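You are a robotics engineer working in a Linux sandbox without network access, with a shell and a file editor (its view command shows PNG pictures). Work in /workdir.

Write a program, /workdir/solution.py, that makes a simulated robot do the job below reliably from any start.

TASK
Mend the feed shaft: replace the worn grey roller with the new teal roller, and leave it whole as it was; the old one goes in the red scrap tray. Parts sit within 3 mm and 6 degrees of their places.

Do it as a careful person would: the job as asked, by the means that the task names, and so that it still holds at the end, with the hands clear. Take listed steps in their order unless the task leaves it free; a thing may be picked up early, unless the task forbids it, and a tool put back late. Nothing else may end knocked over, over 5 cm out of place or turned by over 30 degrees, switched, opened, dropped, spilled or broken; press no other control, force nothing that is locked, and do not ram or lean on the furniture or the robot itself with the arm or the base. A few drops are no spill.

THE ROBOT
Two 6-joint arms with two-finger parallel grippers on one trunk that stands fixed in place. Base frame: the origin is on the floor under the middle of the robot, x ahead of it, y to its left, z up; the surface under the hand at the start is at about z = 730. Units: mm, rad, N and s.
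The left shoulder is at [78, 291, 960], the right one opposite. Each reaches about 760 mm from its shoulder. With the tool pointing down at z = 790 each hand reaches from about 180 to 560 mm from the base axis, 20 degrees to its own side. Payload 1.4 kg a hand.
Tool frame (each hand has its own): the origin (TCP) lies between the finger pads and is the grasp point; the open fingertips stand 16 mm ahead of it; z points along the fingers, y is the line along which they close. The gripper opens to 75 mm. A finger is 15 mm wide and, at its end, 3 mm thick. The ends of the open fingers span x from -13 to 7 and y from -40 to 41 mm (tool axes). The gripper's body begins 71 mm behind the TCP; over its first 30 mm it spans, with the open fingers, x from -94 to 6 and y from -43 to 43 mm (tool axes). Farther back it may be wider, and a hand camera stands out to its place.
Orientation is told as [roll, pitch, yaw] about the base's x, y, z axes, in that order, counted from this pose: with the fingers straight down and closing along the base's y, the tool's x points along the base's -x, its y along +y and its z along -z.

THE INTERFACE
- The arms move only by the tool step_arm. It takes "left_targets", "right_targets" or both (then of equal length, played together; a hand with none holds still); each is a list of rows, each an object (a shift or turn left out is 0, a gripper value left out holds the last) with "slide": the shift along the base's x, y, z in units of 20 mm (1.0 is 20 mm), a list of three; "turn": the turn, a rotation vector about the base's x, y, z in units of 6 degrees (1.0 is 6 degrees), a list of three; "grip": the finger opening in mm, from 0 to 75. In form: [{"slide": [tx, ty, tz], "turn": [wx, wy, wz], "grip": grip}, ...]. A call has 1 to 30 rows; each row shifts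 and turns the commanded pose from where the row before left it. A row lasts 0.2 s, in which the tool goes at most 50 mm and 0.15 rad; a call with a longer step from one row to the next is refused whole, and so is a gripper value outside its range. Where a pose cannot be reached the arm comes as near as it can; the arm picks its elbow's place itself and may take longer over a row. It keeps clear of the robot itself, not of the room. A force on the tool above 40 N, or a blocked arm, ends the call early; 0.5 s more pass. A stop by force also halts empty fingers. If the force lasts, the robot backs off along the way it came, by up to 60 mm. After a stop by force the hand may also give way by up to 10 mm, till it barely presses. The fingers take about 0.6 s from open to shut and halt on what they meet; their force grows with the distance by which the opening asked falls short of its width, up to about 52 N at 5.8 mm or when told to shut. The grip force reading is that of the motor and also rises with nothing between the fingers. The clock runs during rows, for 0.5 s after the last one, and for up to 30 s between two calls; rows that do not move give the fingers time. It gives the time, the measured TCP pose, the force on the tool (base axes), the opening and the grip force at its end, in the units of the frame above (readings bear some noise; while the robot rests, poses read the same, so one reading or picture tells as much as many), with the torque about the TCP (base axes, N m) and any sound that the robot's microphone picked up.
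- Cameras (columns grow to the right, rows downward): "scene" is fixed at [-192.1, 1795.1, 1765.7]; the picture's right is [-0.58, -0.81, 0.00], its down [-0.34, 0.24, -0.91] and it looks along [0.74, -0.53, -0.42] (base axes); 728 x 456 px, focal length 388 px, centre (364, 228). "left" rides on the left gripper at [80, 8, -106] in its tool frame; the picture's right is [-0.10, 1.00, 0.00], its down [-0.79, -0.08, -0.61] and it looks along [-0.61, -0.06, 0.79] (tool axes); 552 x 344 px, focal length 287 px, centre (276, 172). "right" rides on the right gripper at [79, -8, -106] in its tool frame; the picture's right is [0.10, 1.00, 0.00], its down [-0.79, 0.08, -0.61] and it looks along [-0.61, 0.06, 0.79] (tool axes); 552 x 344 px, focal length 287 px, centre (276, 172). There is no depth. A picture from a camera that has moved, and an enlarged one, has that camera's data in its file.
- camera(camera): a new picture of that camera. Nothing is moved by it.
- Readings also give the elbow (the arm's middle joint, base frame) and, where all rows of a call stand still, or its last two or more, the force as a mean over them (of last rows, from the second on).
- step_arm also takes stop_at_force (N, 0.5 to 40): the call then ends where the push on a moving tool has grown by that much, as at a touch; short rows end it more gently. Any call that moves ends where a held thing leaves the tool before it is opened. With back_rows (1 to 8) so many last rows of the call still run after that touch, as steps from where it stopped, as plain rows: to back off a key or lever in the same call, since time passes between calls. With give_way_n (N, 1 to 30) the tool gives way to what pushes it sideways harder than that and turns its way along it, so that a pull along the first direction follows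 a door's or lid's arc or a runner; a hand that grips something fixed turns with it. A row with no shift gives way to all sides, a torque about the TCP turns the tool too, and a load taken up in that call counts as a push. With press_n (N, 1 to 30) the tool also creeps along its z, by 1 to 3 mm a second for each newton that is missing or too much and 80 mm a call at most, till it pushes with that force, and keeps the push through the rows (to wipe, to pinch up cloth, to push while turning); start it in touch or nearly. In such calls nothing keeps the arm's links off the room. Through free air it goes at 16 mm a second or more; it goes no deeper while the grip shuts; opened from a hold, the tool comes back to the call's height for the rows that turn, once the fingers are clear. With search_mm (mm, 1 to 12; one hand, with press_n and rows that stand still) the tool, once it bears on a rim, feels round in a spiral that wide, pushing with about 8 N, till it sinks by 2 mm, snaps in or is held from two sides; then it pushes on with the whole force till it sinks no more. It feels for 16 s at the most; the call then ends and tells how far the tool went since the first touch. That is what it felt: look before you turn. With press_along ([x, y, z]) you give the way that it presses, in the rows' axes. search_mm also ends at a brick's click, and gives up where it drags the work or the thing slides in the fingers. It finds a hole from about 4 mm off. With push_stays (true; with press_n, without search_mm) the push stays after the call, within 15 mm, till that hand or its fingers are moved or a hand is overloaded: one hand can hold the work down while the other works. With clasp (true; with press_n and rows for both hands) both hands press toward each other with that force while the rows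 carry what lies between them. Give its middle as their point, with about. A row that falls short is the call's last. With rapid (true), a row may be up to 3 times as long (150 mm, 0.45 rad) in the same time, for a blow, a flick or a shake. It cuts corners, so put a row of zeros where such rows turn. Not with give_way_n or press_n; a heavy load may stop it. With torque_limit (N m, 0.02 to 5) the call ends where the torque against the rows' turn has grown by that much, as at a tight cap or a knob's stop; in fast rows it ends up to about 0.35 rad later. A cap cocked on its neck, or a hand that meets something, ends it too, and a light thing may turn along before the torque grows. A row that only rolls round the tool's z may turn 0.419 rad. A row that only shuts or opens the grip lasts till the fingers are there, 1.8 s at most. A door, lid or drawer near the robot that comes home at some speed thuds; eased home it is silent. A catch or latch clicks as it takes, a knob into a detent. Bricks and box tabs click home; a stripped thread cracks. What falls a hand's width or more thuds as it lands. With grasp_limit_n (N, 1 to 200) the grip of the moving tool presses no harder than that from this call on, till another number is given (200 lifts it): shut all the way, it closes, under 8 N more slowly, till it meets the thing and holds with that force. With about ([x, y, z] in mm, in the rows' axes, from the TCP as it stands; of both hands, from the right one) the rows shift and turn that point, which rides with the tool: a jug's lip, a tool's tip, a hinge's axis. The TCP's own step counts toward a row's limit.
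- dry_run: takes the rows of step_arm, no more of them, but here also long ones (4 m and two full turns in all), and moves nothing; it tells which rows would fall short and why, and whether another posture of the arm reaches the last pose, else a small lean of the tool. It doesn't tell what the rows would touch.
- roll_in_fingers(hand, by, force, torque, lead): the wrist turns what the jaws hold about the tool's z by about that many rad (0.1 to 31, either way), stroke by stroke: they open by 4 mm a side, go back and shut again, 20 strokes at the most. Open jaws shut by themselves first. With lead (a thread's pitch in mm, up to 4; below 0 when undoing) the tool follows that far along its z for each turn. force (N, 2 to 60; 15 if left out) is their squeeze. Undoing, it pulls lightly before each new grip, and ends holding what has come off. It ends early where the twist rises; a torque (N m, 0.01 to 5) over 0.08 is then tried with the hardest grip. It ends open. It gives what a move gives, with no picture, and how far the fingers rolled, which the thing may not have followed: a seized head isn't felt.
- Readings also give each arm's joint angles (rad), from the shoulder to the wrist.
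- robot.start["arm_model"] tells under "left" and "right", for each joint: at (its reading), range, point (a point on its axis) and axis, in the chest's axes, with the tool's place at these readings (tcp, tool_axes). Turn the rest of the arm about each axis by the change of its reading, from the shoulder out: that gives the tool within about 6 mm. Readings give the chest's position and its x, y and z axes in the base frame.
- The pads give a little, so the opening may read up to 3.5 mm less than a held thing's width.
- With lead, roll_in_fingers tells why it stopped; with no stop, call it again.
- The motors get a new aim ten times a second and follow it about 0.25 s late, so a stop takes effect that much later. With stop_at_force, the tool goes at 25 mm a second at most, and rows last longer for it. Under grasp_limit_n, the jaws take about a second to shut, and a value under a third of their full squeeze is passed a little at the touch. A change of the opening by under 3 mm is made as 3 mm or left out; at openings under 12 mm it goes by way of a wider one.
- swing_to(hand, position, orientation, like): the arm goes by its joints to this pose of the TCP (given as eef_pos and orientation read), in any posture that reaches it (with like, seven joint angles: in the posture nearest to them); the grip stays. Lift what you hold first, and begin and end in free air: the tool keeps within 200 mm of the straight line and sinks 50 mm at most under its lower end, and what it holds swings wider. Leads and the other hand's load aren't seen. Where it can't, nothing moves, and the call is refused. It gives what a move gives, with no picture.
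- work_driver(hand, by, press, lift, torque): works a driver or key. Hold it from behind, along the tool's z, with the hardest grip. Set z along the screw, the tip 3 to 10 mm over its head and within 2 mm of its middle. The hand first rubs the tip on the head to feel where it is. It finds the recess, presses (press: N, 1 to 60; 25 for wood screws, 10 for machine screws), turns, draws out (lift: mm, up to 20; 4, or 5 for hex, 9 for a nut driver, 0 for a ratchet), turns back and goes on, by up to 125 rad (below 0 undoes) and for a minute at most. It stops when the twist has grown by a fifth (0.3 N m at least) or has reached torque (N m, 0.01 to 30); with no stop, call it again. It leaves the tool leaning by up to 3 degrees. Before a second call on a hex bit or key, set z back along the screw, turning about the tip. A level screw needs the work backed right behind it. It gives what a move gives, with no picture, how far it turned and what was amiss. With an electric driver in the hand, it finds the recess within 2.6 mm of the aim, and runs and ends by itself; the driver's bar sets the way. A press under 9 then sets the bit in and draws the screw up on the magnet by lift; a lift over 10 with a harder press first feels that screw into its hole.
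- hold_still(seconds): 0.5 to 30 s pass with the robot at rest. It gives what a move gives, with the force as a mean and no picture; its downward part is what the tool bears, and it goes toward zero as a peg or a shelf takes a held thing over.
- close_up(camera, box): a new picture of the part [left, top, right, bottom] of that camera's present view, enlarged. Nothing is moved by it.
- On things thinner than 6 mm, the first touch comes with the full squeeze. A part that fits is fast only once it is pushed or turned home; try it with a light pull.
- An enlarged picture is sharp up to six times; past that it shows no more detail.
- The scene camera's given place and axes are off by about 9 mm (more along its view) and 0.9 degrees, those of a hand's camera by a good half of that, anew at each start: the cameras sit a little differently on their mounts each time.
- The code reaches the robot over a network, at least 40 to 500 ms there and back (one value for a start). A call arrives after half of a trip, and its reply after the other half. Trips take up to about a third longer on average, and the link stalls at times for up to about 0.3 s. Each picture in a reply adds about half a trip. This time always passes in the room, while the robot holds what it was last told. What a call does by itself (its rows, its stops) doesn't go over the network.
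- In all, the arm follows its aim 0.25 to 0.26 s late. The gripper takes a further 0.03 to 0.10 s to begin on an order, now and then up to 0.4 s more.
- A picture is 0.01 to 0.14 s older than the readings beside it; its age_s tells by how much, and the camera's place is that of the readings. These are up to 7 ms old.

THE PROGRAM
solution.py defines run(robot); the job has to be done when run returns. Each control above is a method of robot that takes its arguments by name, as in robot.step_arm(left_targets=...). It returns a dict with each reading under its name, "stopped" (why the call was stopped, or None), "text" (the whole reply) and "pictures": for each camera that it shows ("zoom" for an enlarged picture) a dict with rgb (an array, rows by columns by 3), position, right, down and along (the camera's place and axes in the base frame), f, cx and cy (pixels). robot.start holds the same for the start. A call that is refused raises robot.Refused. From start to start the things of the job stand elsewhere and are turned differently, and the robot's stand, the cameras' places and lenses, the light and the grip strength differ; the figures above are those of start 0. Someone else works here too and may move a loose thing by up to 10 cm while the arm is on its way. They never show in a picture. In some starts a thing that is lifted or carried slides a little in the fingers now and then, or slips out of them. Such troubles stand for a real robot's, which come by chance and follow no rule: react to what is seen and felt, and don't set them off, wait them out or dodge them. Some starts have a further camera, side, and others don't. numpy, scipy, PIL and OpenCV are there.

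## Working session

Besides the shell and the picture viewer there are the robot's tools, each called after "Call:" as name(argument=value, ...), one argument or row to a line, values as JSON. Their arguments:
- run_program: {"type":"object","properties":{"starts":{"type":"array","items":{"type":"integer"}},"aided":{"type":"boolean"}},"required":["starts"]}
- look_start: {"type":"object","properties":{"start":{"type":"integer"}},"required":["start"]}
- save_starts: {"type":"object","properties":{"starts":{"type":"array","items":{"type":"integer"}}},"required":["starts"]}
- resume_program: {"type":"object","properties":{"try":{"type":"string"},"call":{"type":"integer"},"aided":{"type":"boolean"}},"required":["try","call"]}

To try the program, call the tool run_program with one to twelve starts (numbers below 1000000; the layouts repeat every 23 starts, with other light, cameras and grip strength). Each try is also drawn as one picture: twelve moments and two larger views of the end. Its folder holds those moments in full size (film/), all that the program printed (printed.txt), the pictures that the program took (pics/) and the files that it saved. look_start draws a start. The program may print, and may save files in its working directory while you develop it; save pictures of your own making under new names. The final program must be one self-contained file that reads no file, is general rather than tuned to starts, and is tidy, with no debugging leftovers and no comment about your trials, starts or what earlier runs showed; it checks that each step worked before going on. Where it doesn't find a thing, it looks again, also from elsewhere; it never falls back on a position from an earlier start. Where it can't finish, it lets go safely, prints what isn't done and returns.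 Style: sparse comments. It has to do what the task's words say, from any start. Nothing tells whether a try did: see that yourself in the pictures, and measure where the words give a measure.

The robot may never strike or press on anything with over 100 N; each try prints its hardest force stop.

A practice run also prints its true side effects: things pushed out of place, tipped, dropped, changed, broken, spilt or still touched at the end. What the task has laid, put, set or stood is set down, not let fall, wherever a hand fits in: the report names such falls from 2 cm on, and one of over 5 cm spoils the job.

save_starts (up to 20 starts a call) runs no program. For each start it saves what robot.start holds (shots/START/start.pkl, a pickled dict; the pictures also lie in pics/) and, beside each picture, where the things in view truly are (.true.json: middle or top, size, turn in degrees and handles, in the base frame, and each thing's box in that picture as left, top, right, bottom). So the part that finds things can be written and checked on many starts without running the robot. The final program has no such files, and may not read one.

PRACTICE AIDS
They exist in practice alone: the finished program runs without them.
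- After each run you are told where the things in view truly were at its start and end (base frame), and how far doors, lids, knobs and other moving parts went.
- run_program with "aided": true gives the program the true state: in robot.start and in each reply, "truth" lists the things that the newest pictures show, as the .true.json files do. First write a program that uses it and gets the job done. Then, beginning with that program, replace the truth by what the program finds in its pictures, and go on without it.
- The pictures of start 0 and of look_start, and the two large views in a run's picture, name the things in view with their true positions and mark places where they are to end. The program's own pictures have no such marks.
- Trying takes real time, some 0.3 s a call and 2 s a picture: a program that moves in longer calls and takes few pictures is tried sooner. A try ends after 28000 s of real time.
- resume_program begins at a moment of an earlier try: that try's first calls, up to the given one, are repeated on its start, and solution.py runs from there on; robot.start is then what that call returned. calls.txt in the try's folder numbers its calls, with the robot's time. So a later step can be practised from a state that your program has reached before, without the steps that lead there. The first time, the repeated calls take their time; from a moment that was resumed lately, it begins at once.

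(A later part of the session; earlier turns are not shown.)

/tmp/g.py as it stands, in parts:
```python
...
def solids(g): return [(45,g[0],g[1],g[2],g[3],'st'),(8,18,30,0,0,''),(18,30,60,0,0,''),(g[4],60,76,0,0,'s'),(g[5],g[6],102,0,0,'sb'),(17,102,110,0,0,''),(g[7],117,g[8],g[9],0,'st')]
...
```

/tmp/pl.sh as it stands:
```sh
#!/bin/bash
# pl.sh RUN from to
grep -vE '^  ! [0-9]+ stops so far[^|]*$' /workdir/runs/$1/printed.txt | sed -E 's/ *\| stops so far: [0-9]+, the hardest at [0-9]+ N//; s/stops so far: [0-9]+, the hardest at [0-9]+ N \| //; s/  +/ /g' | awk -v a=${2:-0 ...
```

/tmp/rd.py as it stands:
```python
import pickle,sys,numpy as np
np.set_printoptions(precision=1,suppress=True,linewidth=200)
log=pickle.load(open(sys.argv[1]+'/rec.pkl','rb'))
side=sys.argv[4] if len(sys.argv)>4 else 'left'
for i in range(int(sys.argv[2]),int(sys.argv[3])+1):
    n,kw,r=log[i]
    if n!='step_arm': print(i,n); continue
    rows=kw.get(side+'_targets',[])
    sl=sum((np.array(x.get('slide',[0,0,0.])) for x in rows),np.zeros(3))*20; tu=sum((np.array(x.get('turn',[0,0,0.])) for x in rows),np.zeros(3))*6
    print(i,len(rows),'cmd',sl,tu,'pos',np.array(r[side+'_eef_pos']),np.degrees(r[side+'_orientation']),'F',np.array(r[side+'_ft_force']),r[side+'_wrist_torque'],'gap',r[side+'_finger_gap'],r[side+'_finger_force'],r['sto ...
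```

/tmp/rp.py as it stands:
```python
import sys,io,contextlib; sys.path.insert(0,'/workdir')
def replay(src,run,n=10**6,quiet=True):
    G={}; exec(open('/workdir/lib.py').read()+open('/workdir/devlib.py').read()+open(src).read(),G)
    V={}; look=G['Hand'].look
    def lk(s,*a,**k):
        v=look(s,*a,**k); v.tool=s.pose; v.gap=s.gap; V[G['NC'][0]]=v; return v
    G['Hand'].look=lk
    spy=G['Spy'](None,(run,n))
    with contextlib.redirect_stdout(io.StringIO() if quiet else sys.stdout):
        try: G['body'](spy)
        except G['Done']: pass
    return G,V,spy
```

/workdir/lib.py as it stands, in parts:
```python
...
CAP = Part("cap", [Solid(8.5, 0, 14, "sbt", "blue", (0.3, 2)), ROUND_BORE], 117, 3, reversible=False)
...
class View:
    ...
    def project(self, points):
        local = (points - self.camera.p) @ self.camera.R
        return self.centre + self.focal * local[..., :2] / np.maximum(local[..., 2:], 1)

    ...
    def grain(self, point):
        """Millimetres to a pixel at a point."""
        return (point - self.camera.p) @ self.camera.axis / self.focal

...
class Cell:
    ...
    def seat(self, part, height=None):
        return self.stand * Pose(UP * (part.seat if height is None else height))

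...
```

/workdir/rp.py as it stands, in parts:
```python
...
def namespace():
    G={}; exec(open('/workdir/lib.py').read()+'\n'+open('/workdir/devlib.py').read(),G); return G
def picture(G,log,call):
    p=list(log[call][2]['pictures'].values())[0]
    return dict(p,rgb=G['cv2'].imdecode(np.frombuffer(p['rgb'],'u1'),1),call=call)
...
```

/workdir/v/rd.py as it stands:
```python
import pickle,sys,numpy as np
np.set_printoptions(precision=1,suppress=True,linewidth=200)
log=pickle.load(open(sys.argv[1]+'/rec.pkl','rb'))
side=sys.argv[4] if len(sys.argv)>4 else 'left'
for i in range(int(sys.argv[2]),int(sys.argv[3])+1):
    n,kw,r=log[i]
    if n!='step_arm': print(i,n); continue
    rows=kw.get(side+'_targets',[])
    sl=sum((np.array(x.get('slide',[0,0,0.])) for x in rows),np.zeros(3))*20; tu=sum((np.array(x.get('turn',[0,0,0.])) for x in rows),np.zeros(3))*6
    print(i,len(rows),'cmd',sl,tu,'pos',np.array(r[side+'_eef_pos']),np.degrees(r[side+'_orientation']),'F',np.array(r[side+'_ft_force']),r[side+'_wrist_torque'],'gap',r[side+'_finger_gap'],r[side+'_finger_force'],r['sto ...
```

```bash
cd /workdir && cat > /tmp/capv.py <<'EOF'
import sys,pickle,numpy as np,cv2
sys.path.insert(0,'/workdir'); import rp
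G=rp.namespace(); ims=[]
for a in sys.argv[1:]:
    run,cs=a.split(':'); run='runs/'+run
    log=pickle.load(open(run+'/rec.pkl','rb')); fits=pickle.load(open(run+'/states.pkl','rb'))[1]
    for c in map(int,cs.split(',')):
        n,vs,shape,pose,q,share=[f for f in fits if f[0]==c][0]; pose=G['wet'](pose); call,cam,blocks=vs[0]
        v=G['View'](rp.picture(G,log,call),G['wet'](cam),blocks); CAP=G['CAP']; seat=pose*G['Pose']([0,0,117])
        sol=CAP.solids[:1]
        f=G['_fit']([v],sol,G['hunt'](v,sol,seat,3),(1,2,.1,.001)); rel=pose.inv*f.pose
        print(run,c,G['ps'](rel),'q %.2f'%f.quality)
        u=v.project(seat([0,0,3])); r=int(22/v.grain(seat.p)); im=cv2.getRectSubPix(v.rgb[...,::-1].copy(),(2*r,2*r),tuple(map(float,u)))
        im=cv2.resize((255*(im/255.)**.7).astype('u1'),(220,220),interpolation=cv2.INTER_CUBIC)[::-1,::-1].copy()
        cv2.putText(im,'%s %d'%(run[14:],c),(3,14),0,.5,(0,255,255)); ims.append(im)
G['sheet'](ims,'/workdir/v/a.png',7)
EOF
for s in 13 3 12; do /tmp/pl.sh 041_start$s | grep -E "sight_stand|find_stand|press_cap|snap|take_off cap" | tail -32 | awk '{printf "%s %s; ", $1,$2}' | tail -c 700; echo; done;  python3 /tmp/capv.py 041_start5:359,363,388,391,416,425,496,525,537 041_start2:431,435,460,463,480 041_start10:515,519,543,546 041_start3:382,394 041_start12:336
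```

```text
[352] find_stand; [352] press_cap; [355] sight_stand; Setback: the; [376] find_stand; [376] take_off; [379] sight_stand; [386] sight_stand; ! 391; [426] sight_stand; [443] sight_stand; [443] press_cap; [447] sight_stand; Setback: the; [473] find_stand; [473] press_cap; [476] sight_stand; Setback: the; [499] find_stand; [499] take_off; [502] sight_stand; [509] sight_stand; [545] sight_stand; [558] sight_stand; [558] press_cap; [562] sight_stand; Setback: the; [585] find_stand; [585] press_cap; [588] sight_stand; ! 595; [602] find_stand; 
[40] take_off; [44] sight_stand; [53] sight_stand; [80] sight_stand; [98] sight_stand; [117] sight_stand; [139] sight_stand; [193] sight_stand; [207] sight_stand; [220] find_stand; [260] sight_stand; [285] sight_stand; [299] sight_stand; [312] sight_stand; [328] sight_stand; [349] sight_stand; [365] sight_stand; [378] sight_stand; [378] press_cap; [382] sight_stand; ! 387; [394] find_stand; 
[40] take_off; [44] sight_stand; [53] sight_stand; [82] sight_stand; [100] sight_stand; [121] sight_stand; [137] sight_stand; [206] sight_stand; [220] sight_stand; [234] sight_stand; [247] sight_stand; [265] sight_stand; [278] sight_stand; [292] sight_stand; [305] sight_stand; [319] sight_stand; [332] sight_stand; [332] press_cap; [336] sight_stand; ! 344; [351] find_stand; 
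runs/041_start5 359 [ -0.   -0.1 118.4] tilt [ 0.3 -0.2] yaw 0 q 0.83
runs/041_start5 363 [  0.1   0.1 117.1] tilt [-0.  -2.2] yaw 0 q 0.80
runs/041_start5 388 [ -0.3  -0.1 117.2] tilt [2.6 1.3] yaw 0 q 0.79
runs/041_start5 391 [ -0.1  -0.2 116.9] tilt [2.7 1.4] yaw -0 q 0.90
runs/041_start5 416 [  0.3  -0.2 117.8] tilt [ 8.6 -0.6] yaw -0 q 0.83
runs/041_start5 425 [  0.2  -0.1 117.5] tilt [ 5.3 -0.9] yaw -0 q 0.76
runs/041_start5 496 [ -0.2   0.  116.8] tilt [0.4 0.4] yaw -0 q 0.65
runs/041_start5 525 [ -0.2   0.  117. ] tilt [3.2 2.1] yaw -0 q 0.89
runs/041_start5 537 [ -0.1   0.2 117.5] tilt [ 0.4 -0.1] yaw -0 q 0.86
runs/041_start2 431 [  0.2   0.2 118.4] tilt [-0.2 -3.2] yaw -0 q 0.82
runs/041_start2 435 [  0.1   0.3 116.7] tilt [-0.5 -1.2] yaw 0 q 0.76
runs/041_start2 460 [  0.    0.2 117.8] tilt [ 5.  -5.3] yaw -0 q 0.80
runs/041_start2 463 [ -0.1  -0.2 116.7] tilt [ 1.8 -1.7] yaw -0 q 0.98
runs/041_start2 480 [  0.1   0.1 117.8] tilt [-0.1 -0.4] yaw -0 q 0.79
runs/041_start10 515 [ -0.    0.2 118.4] tilt [5.6 0.1] yaw -0 q 0.65
runs/041_start10 519 [ -0.6  -0.1 118.2] tilt [0.3 0.3] yaw -0 q 0.76
runs/041_start10 543 [  0.    0.1 117.1] tilt [ 3.6 -0.7] yaw -0 q 1.00
runs/041_start10 546 [  0.2   0.3 117.3] tilt [ 3.9 -1.7] yaw -0 q 0.79
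runs/041_start3 382 [ -0.3   0.  118.3] tilt [2.8 0.2] yaw -0 q 0.88
runs/041_start3 394 [ -0.1   0.2 117.1] tilt [ 0.4 -0.5] yaw 0 q 0.78
runs/041_start12 336 [ -0.4   0.1 118.8] tilt [ 1.7 -0.7] yaw -0 q 0.76
```

View /workdir/v/a.png

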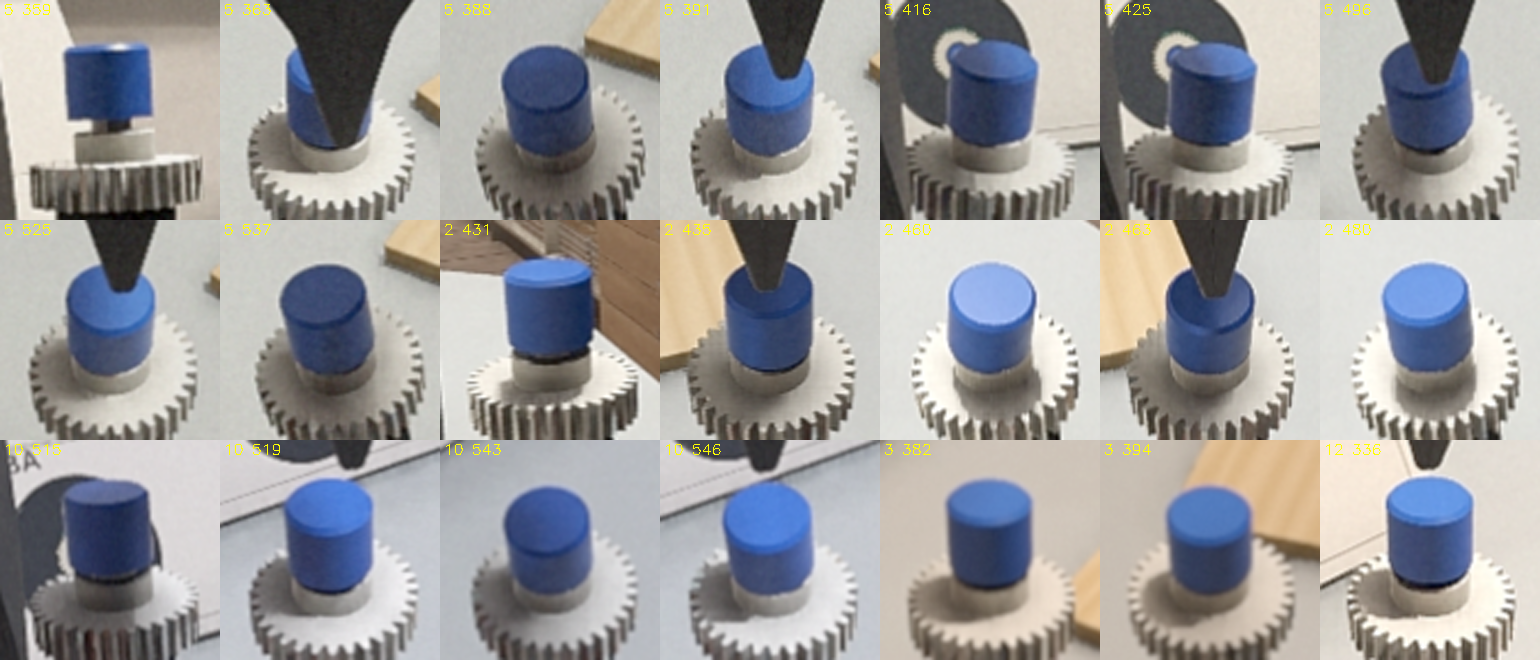

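```bash
cd /workdir && python3 /tmp/capv.py 041_start13:327,331,352,355,376,379,386,447,473,476,499,502,509,562,585,588,602 041_start12:332,351 041_start3:378 2>&1 | cut -c10-; /tmp/pl.sh 041_start13 160 235 | cut -c1-130
```

```text
start13 327 [  0.4   0.5 118.5] tilt [-2.5 -2.5] yaw 0 q 0.84
start13 331 [  0.1   0.3 116.6] tilt [-0.7 -0.5] yaw 0 q 0.69
start13 352 [  0.2  -0.  117.6] tilt [ 1.5 -7.8] yaw -0 q 0.80
start13 355 [ -0.3   0.1 117.1] tilt [ 1.8 -3.8] yaw -0 q 1.00
start13 376 [  0.3  -0.1 117.4] tilt [ 1.8 -4.3] yaw -0 q 0.80
start13 379 [  0.2   0.  117.8] tilt [ 1.  -5.5] yaw -0 q 0.76
start13 386 [  0.2  -0.1 117.5] tilt [ 1.5 -5.1] yaw 0 q 0.78
start13 447 [  0.1   0.2 116.8] tilt [-1.6 -1.6] yaw -0 q 0.74
start13 473 [  0.   -0.1 116.9] tilt [ 1.2 -5.8] yaw -0 q 0.94
start13 476 [ -0.2   0.  117.1] tilt [ 1.  -3.6] yaw -0 q 1.00
start13 499 [  0.4  -0.3 117.8] tilt [ 1.9 -4.5] yaw -0 q 0.79
start13 502 [  0.4   0.  117.6] tilt [ 1.1 -2.3] yaw -0 q 0.73
start13 509 [ -0.1  -0.5 117.1] tilt [-4.8 -6.8] yaw -0 q 0.94
start13 562 [  0.2   0.2 116.4] tilt [-1.1 -2.2] yaw 0 q 0.86
start13 585 [  0.1  -0.  117.2] tilt [ 1.2 -3.8] yaw 0 q 0.84
start13 588 [ -0.2  -0.  117.1] tilt [-0.1 -3.2] yaw -0 q 1.00
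start13 602 [  0.2   0.1 117.2] tilt [-0.  -0.4] yaw 0 q 0.78
start12 332 [ -0.3   0.2 118.5] tilt [ 1.1 -0.9] yaw 0 q 0.96
start12 351 [ -0.1   0.1 117.5] tilt [0.3 0.3] yaw -0 q 0.77
start3 378 [ -0.3   0.2 118.3] tilt [ 3.6 -1.2] yaw 0 q 0.96
[165] close_on q [] F [-0. -1. 3.] gap 27.6
[167] see_load <[-4. 5.8 23.9] tilt [ 0.8 -24.2] z-0.91 yaw -87> q [0.6 0.6] F [ 1. -0. -2.] gap 27.6
[167] set_down R <[281.3 -15.3 730. ] tilt [-0.3 -0.1] yaw -168>
[169] see_load <[-4.7 6. 24.2] tilt [ 1.2 -24.2] z-0.91 yaw -86> q [0.31 0.26 0.2 ] F [-1. -1. 1.] gap 27.6
 ! 171 stopped in row 10 []
[171] touch_down -1.6 q [] F [1. 2. 2.] gap 27.6
[174] sight True <[281.9 -16.3 728.9] tilt [-0.2 -0.1] yaw -166> q [0.82] F [ 0. 1. -2.] gap 47.6
[174] pick L teal G(yaw 90 pitch 36)
[178] sight True <[283. -17.4 731.4] tilt [-0.2 -0.2] yaw -167> q [0.68] F [0. 0. 2.] gap 47.5
[182] close_on q [] F [-1. 2. 2.] gap 27.6
[184] see_load <[-3.9 -9. 27.4] tilt [ 0.6 31.8] z-0.83 yaw 90> q [0.27 0.37 0.36] F [-1. -1. -3.] gap 27.6
[184] put_on L
[188] sight_stand q [0.93] F [ 1. -0. 2.] gap 74.6
[190] see_load <[-4.3 -8. 27.3] tilt [ 0.8 31.8] z-0.83 yaw 89> q [0.19 0.21 0.23] F [-0. 1. 1.] gap 27.6
[193] gauge <[ -0.2 -3.7 130. ] tilt [-0.5 1. ] yaw -0> q [0.97 0.92 0.58] F [ 2. -1. 2.] gap 27.6
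[197] gauge <[ 0.5 -1.3 129.6] tilt [-0.4 0.6] yaw 0> q [0.94 0.94 0.59] F [ 1. -0. 1.] gap 27.6
 ! 198 the left tool went since the first touch: [0.1, -0.1, -5.2] | stopped in row 3 (left hand): it sank and bears again, or is 
[198] feel_down <[-1.4 1. 96.7] tilt [-0.4 -0.2] yaw 0> q [] F [-2. 0. 2.] gap 27.6
[199] feel_down <[-1.5 0.9 93.3] tilt [-0.4 -0.2] yaw 0> q [] F [-4. 0. 7.] gap 27.6
[201] feel_down <[-1.3 0.4 62.8] tilt [-0.2 -0.3] yaw -0> q [] F [-1. 0. 3.] gap 27.6
[203] feel_down <[-1.7 0.7 36.6] tilt [-0.1 -0.2] yaw -0> q [] F [-2. 1. 4.] gap 27.6
[205] feel_down <[-2.2 0.5 30.2] tilt [-0.1 -0.2] yaw -0> q [] F [-5. 2. 15.] gap 27.6
[208] sight_stand q [0.83] F [ 3. -1. -2.] gap 47.6
[208] seated False q [0.81]
Setback: the new teal roller isn't on its seat
[208] recover
[218] seated True q [0.8]
[218] find_stand <[434.3 53.3 731.1] tilt [ 0. -0.] yaw -100> [277.32 161.39 734. ] 1 q [0.86 0.91 0.8 ]
[218] pick L spacer G(yaw 50 pitch 30)
[221] sight True <[421.4 -63.3 734.1] tilt [-0. 0.] yaw -95> q [0.9] F [ 0. -0. 1.] gap 34.6
[225] close_on q [] F [-1. 1. 2.] gap 13.5
[227] see_load <[-4.6 -5.1 19.7] tilt [18.1 22.1] z-0.87 yaw 51> q [0.83 0.85] F [-1. -0. -1.] gap 13.5
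[227] put_on L
[231] sight_stand q [0.75] F [0. 1. 2.] gap 74.6
[233] see_load <[-4.3 -5. 19.7] tilt [18.1 22.1] z-0.87 yaw 51> q [0.69 0.7 ] F [-0. 0. 1.] gap 13.5
```

View /workdir/v/a.png

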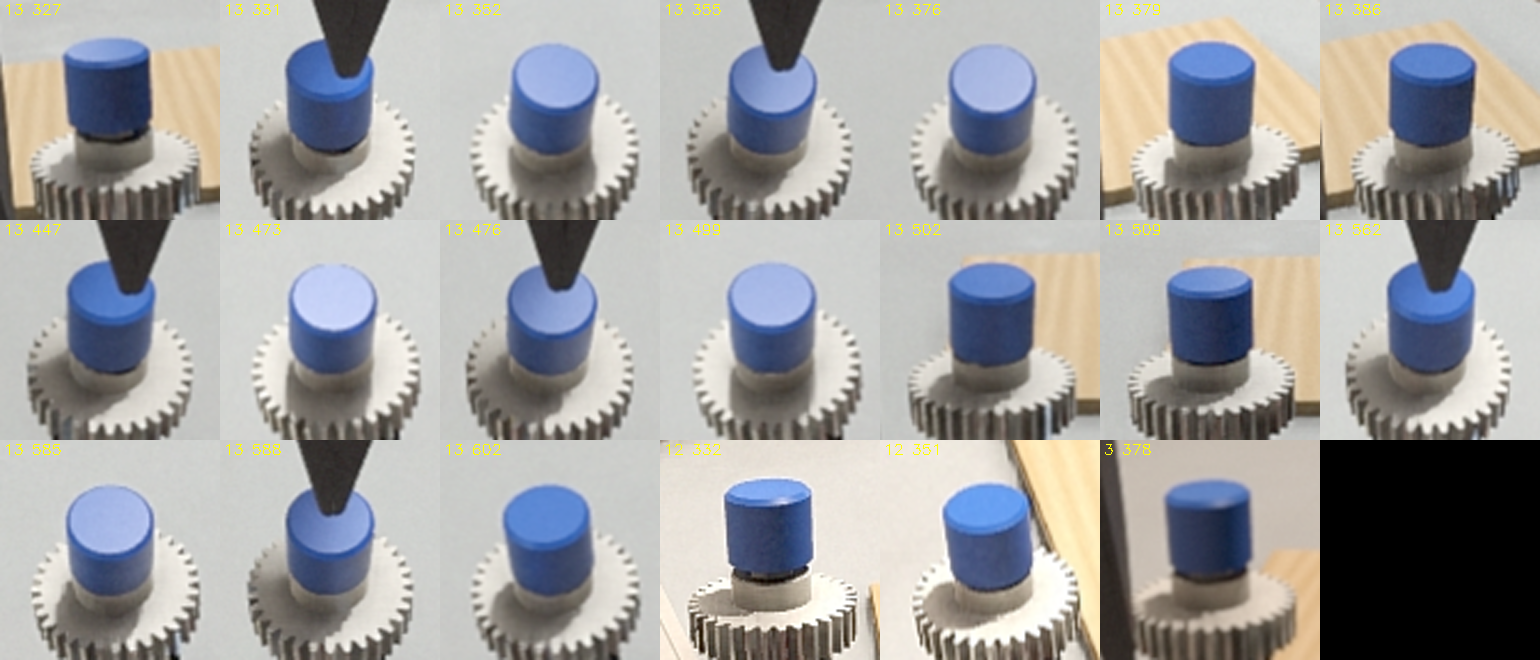

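```bash
cd /workdir && for s in 2 3 5 9 10 12 13 18; do d=runs/041_start$s; echo $s $(stat -c '%w' $d | cut -c12-19) $(ls -l --time-style=+%T $d/printed.txt $d/rec.pkl $d/film.png | awk '{print $6}') first $(ls -tr $d/pics | head -1 | xargs -I{} stat -c %y $d/pics/{} | cut -c12-19) last $(ls -t $d/pics | head -1 | xargs -I{} stat -c %y $d/pics/{} | cut -c12-19) $(ls $d/pics | wc -l); done; ls runs/041_start2 runs/040_start2 runs/039_start2; head -5 runs/041_start2/calls.txt
```

```text
2 00:03:45 00:00:00 01:18:32 01:18:32 first 00:00:00 last 00:00:00 266
3 00:03:48 00:00:00 01:04:04 01:04:04 first 00:00:00 last 00:00:00 228
5 00:03:10 00:00:00 01:56:11 01:56:10 first 00:00:00 last 00:00:00 296
9 00:03:47 00:00:00 01:31:25 01:31:24 first 00:00:00 last 00:00:00 444
10 00:03:45 00:00:00 01:26:23 01:26:23 first 00:00:00 last 00:00:00 316
12 00:03:07 00:00:00 01:03:46 01:03:46 first 00:00:00 last 00:00:00 196
13 00:03:07 00:00:00 02:11:04 02:11:04 first 00:00:00 last 00:00:00 284
18 00:03:10 00:00:00 00:55:20 00:55:20 first 00:00:00 last 00:00:00 276
runs/039_start2:
calls.txt
film
film.png
pics
printed.txt
solution.py

runs/040_start2:
calls.txt
dry.pkl
film
film.png
pics
printed.txt
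solution.py

runs/041_start2:
calls.txt
film
film.png
pics
printed.txt
rec.pkl
solution.py
states.pkl
1 2.2 s step_arm
2 4.3 s step_arm
3 4.5 s camera
4 6.8 s step_arm
5 7.0 s camera
```

```bash
cd /workdir
python3 rp.py runs/041_start9 267 271 285:b 289 297:0 304 307 313:0 c4 x0.7; python3 /tmp/rd.py runs/041_start9 264 271 left | cut -c1-150;python3 /tmp/rd.py runs/041_start9 264 271 right | cut -c1-150
```

```text
267 [401.1 -10.5 728. ] tilt [0. 0.] yaw 120 q 0.62 share 1.00
271 [393.3 -41.  729.8] tilt [0. 0.] yaw 118 q 0.20 share 0.96
285 [352.8  23.5 726.6] tilt [-7.5 -1.5] yaw -168 q 0.47 share 0.74
289 [348.3  31.  730.8] tilt [-6.9 -8.5] yaw 147 q 0.41 share 1.00
297 [347.5  31.6 768.9] tilt [-6.3 -9. ] yaw 149 q 0.33 share 0.89
304 [409.1 186.7 730.7] tilt [-1.7 -5.2] yaw -133 q 0.40 share 1.00
307 [409.7 186.7 728.9] tilt [-1.6 -5.2] yaw -132 q 0.42 share 1.00
313 [410.4 186.7 768.4] tilt [-2.1 -5.2] yaw -132 q 0.52 share 0.78
264 0 cmd [0. 0. 0.] [0. 0. 0.] pos [280.4 340.3 962.7] [  2.8 -15.   -3.9] F [0.7 0.6 0.3] [0.0, 0.0, 0.02] gap 74.8 0.1 stopped in row 10 (right han
265 0 cmd [0. 0. 0.] [0. 0. 0.] pos [280.4 340.3 962.7] [  2.8 -15.   -3.9] F [-0.6 -0.1 -0.4] [-0.03, 0.01, -0.02] gap 74.8 0.1 
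266 0 cmd [0. 0. 0.] [0. 0. 0.] pos [280.4 340.3 962.7] [  2.8 -15.   -3.9] F [ 0.5 -0.4 -1. ] [-0.02, 0.01, 0.01] gap 74.8 0.0 
267 close_up
268 3 cmd [0. 0. 0.] [0. 0. 0.] pos [280.4 340.2 962.7] [  2.8 -15.   -3.9] F [ 0.3  0.5 -0.6] [-0.01, 0.0, 0.01] gap 55.8 0.1 
269 0 cmd [0. 0. 0.] [0. 0. 0.] pos [280.4 340.2 962.8] [  2.8 -15.   -3.9] F [ 0.   0.  -0.3] [0.03, -0.01, 0.02] gap 55.8 0.1 
270 16 cmd [ 124.8 -374.8 -161.8] [ -0.5   1.7 -59.4] pos [404.2 -33.4 804.3] [  1.2 -13.5 -62.5] F [ 0.1 -0.4  1.8] [0.0, 0.01, -0.01] gap 55.8 0.0 
271 close_up
264 11 cmd [  0.8   0.2 -20.4] [-0.  -0.1 -0. ] pos [409.5 -21.7 760.6] [ -2.2 -37.8  31.6] F [-2.5 -1.4  0.4] [-0.02, 0.02, -0.03] gap 27.5 52.7 stop
265 3 cmd [0. 0. 0.] [0. 0. 0.] pos [409.6 -21.  760.8] [ -2.2 -38.1  31.6] F [-1.1  0.   0.4] [-0.02, 0.01, 0.03] gap 47.5 0.0 
266 5 cmd [-0.2  0.5 48.5] [ 0.2 -0.2  0.1] pos [409.3 -19.4 807.6] [ -2.1 -38.7  31.8] F [ 2.3  2.  -0.8] [-0.02, 0.03, 0.01] gap 47.5 0.1 
267 close_up
268 0 cmd [0. 0. 0.] [0. 0. 0.] pos [409.2 -19.4 807.6] [ -2.1 -38.6  31.8] F [ 1.6  0.4 -1.7] [-0.01, 0.01, 0.01] gap 47.5 0.0 
269 15 cmd [-143.5 -328.3  154.6] [ -7.5  26.2 -29.5] pos [ 268.2 -350.8  966.1] [ -2.4 -11.8   1.4] F [-1.8  1.2 -1. ] [-0.03, -0.05, -0.02] gap 47.5
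270 0 cmd [0. 0. 0.] [0. 0. 0.] pos [ 268.4 -350.7  966.3] [ -2.4 -11.8   1.4] F [-0.9  0.1 -1.3] [-0.05, -0.04, -0.03] gap 47.5 0.1 
271 close_up
```

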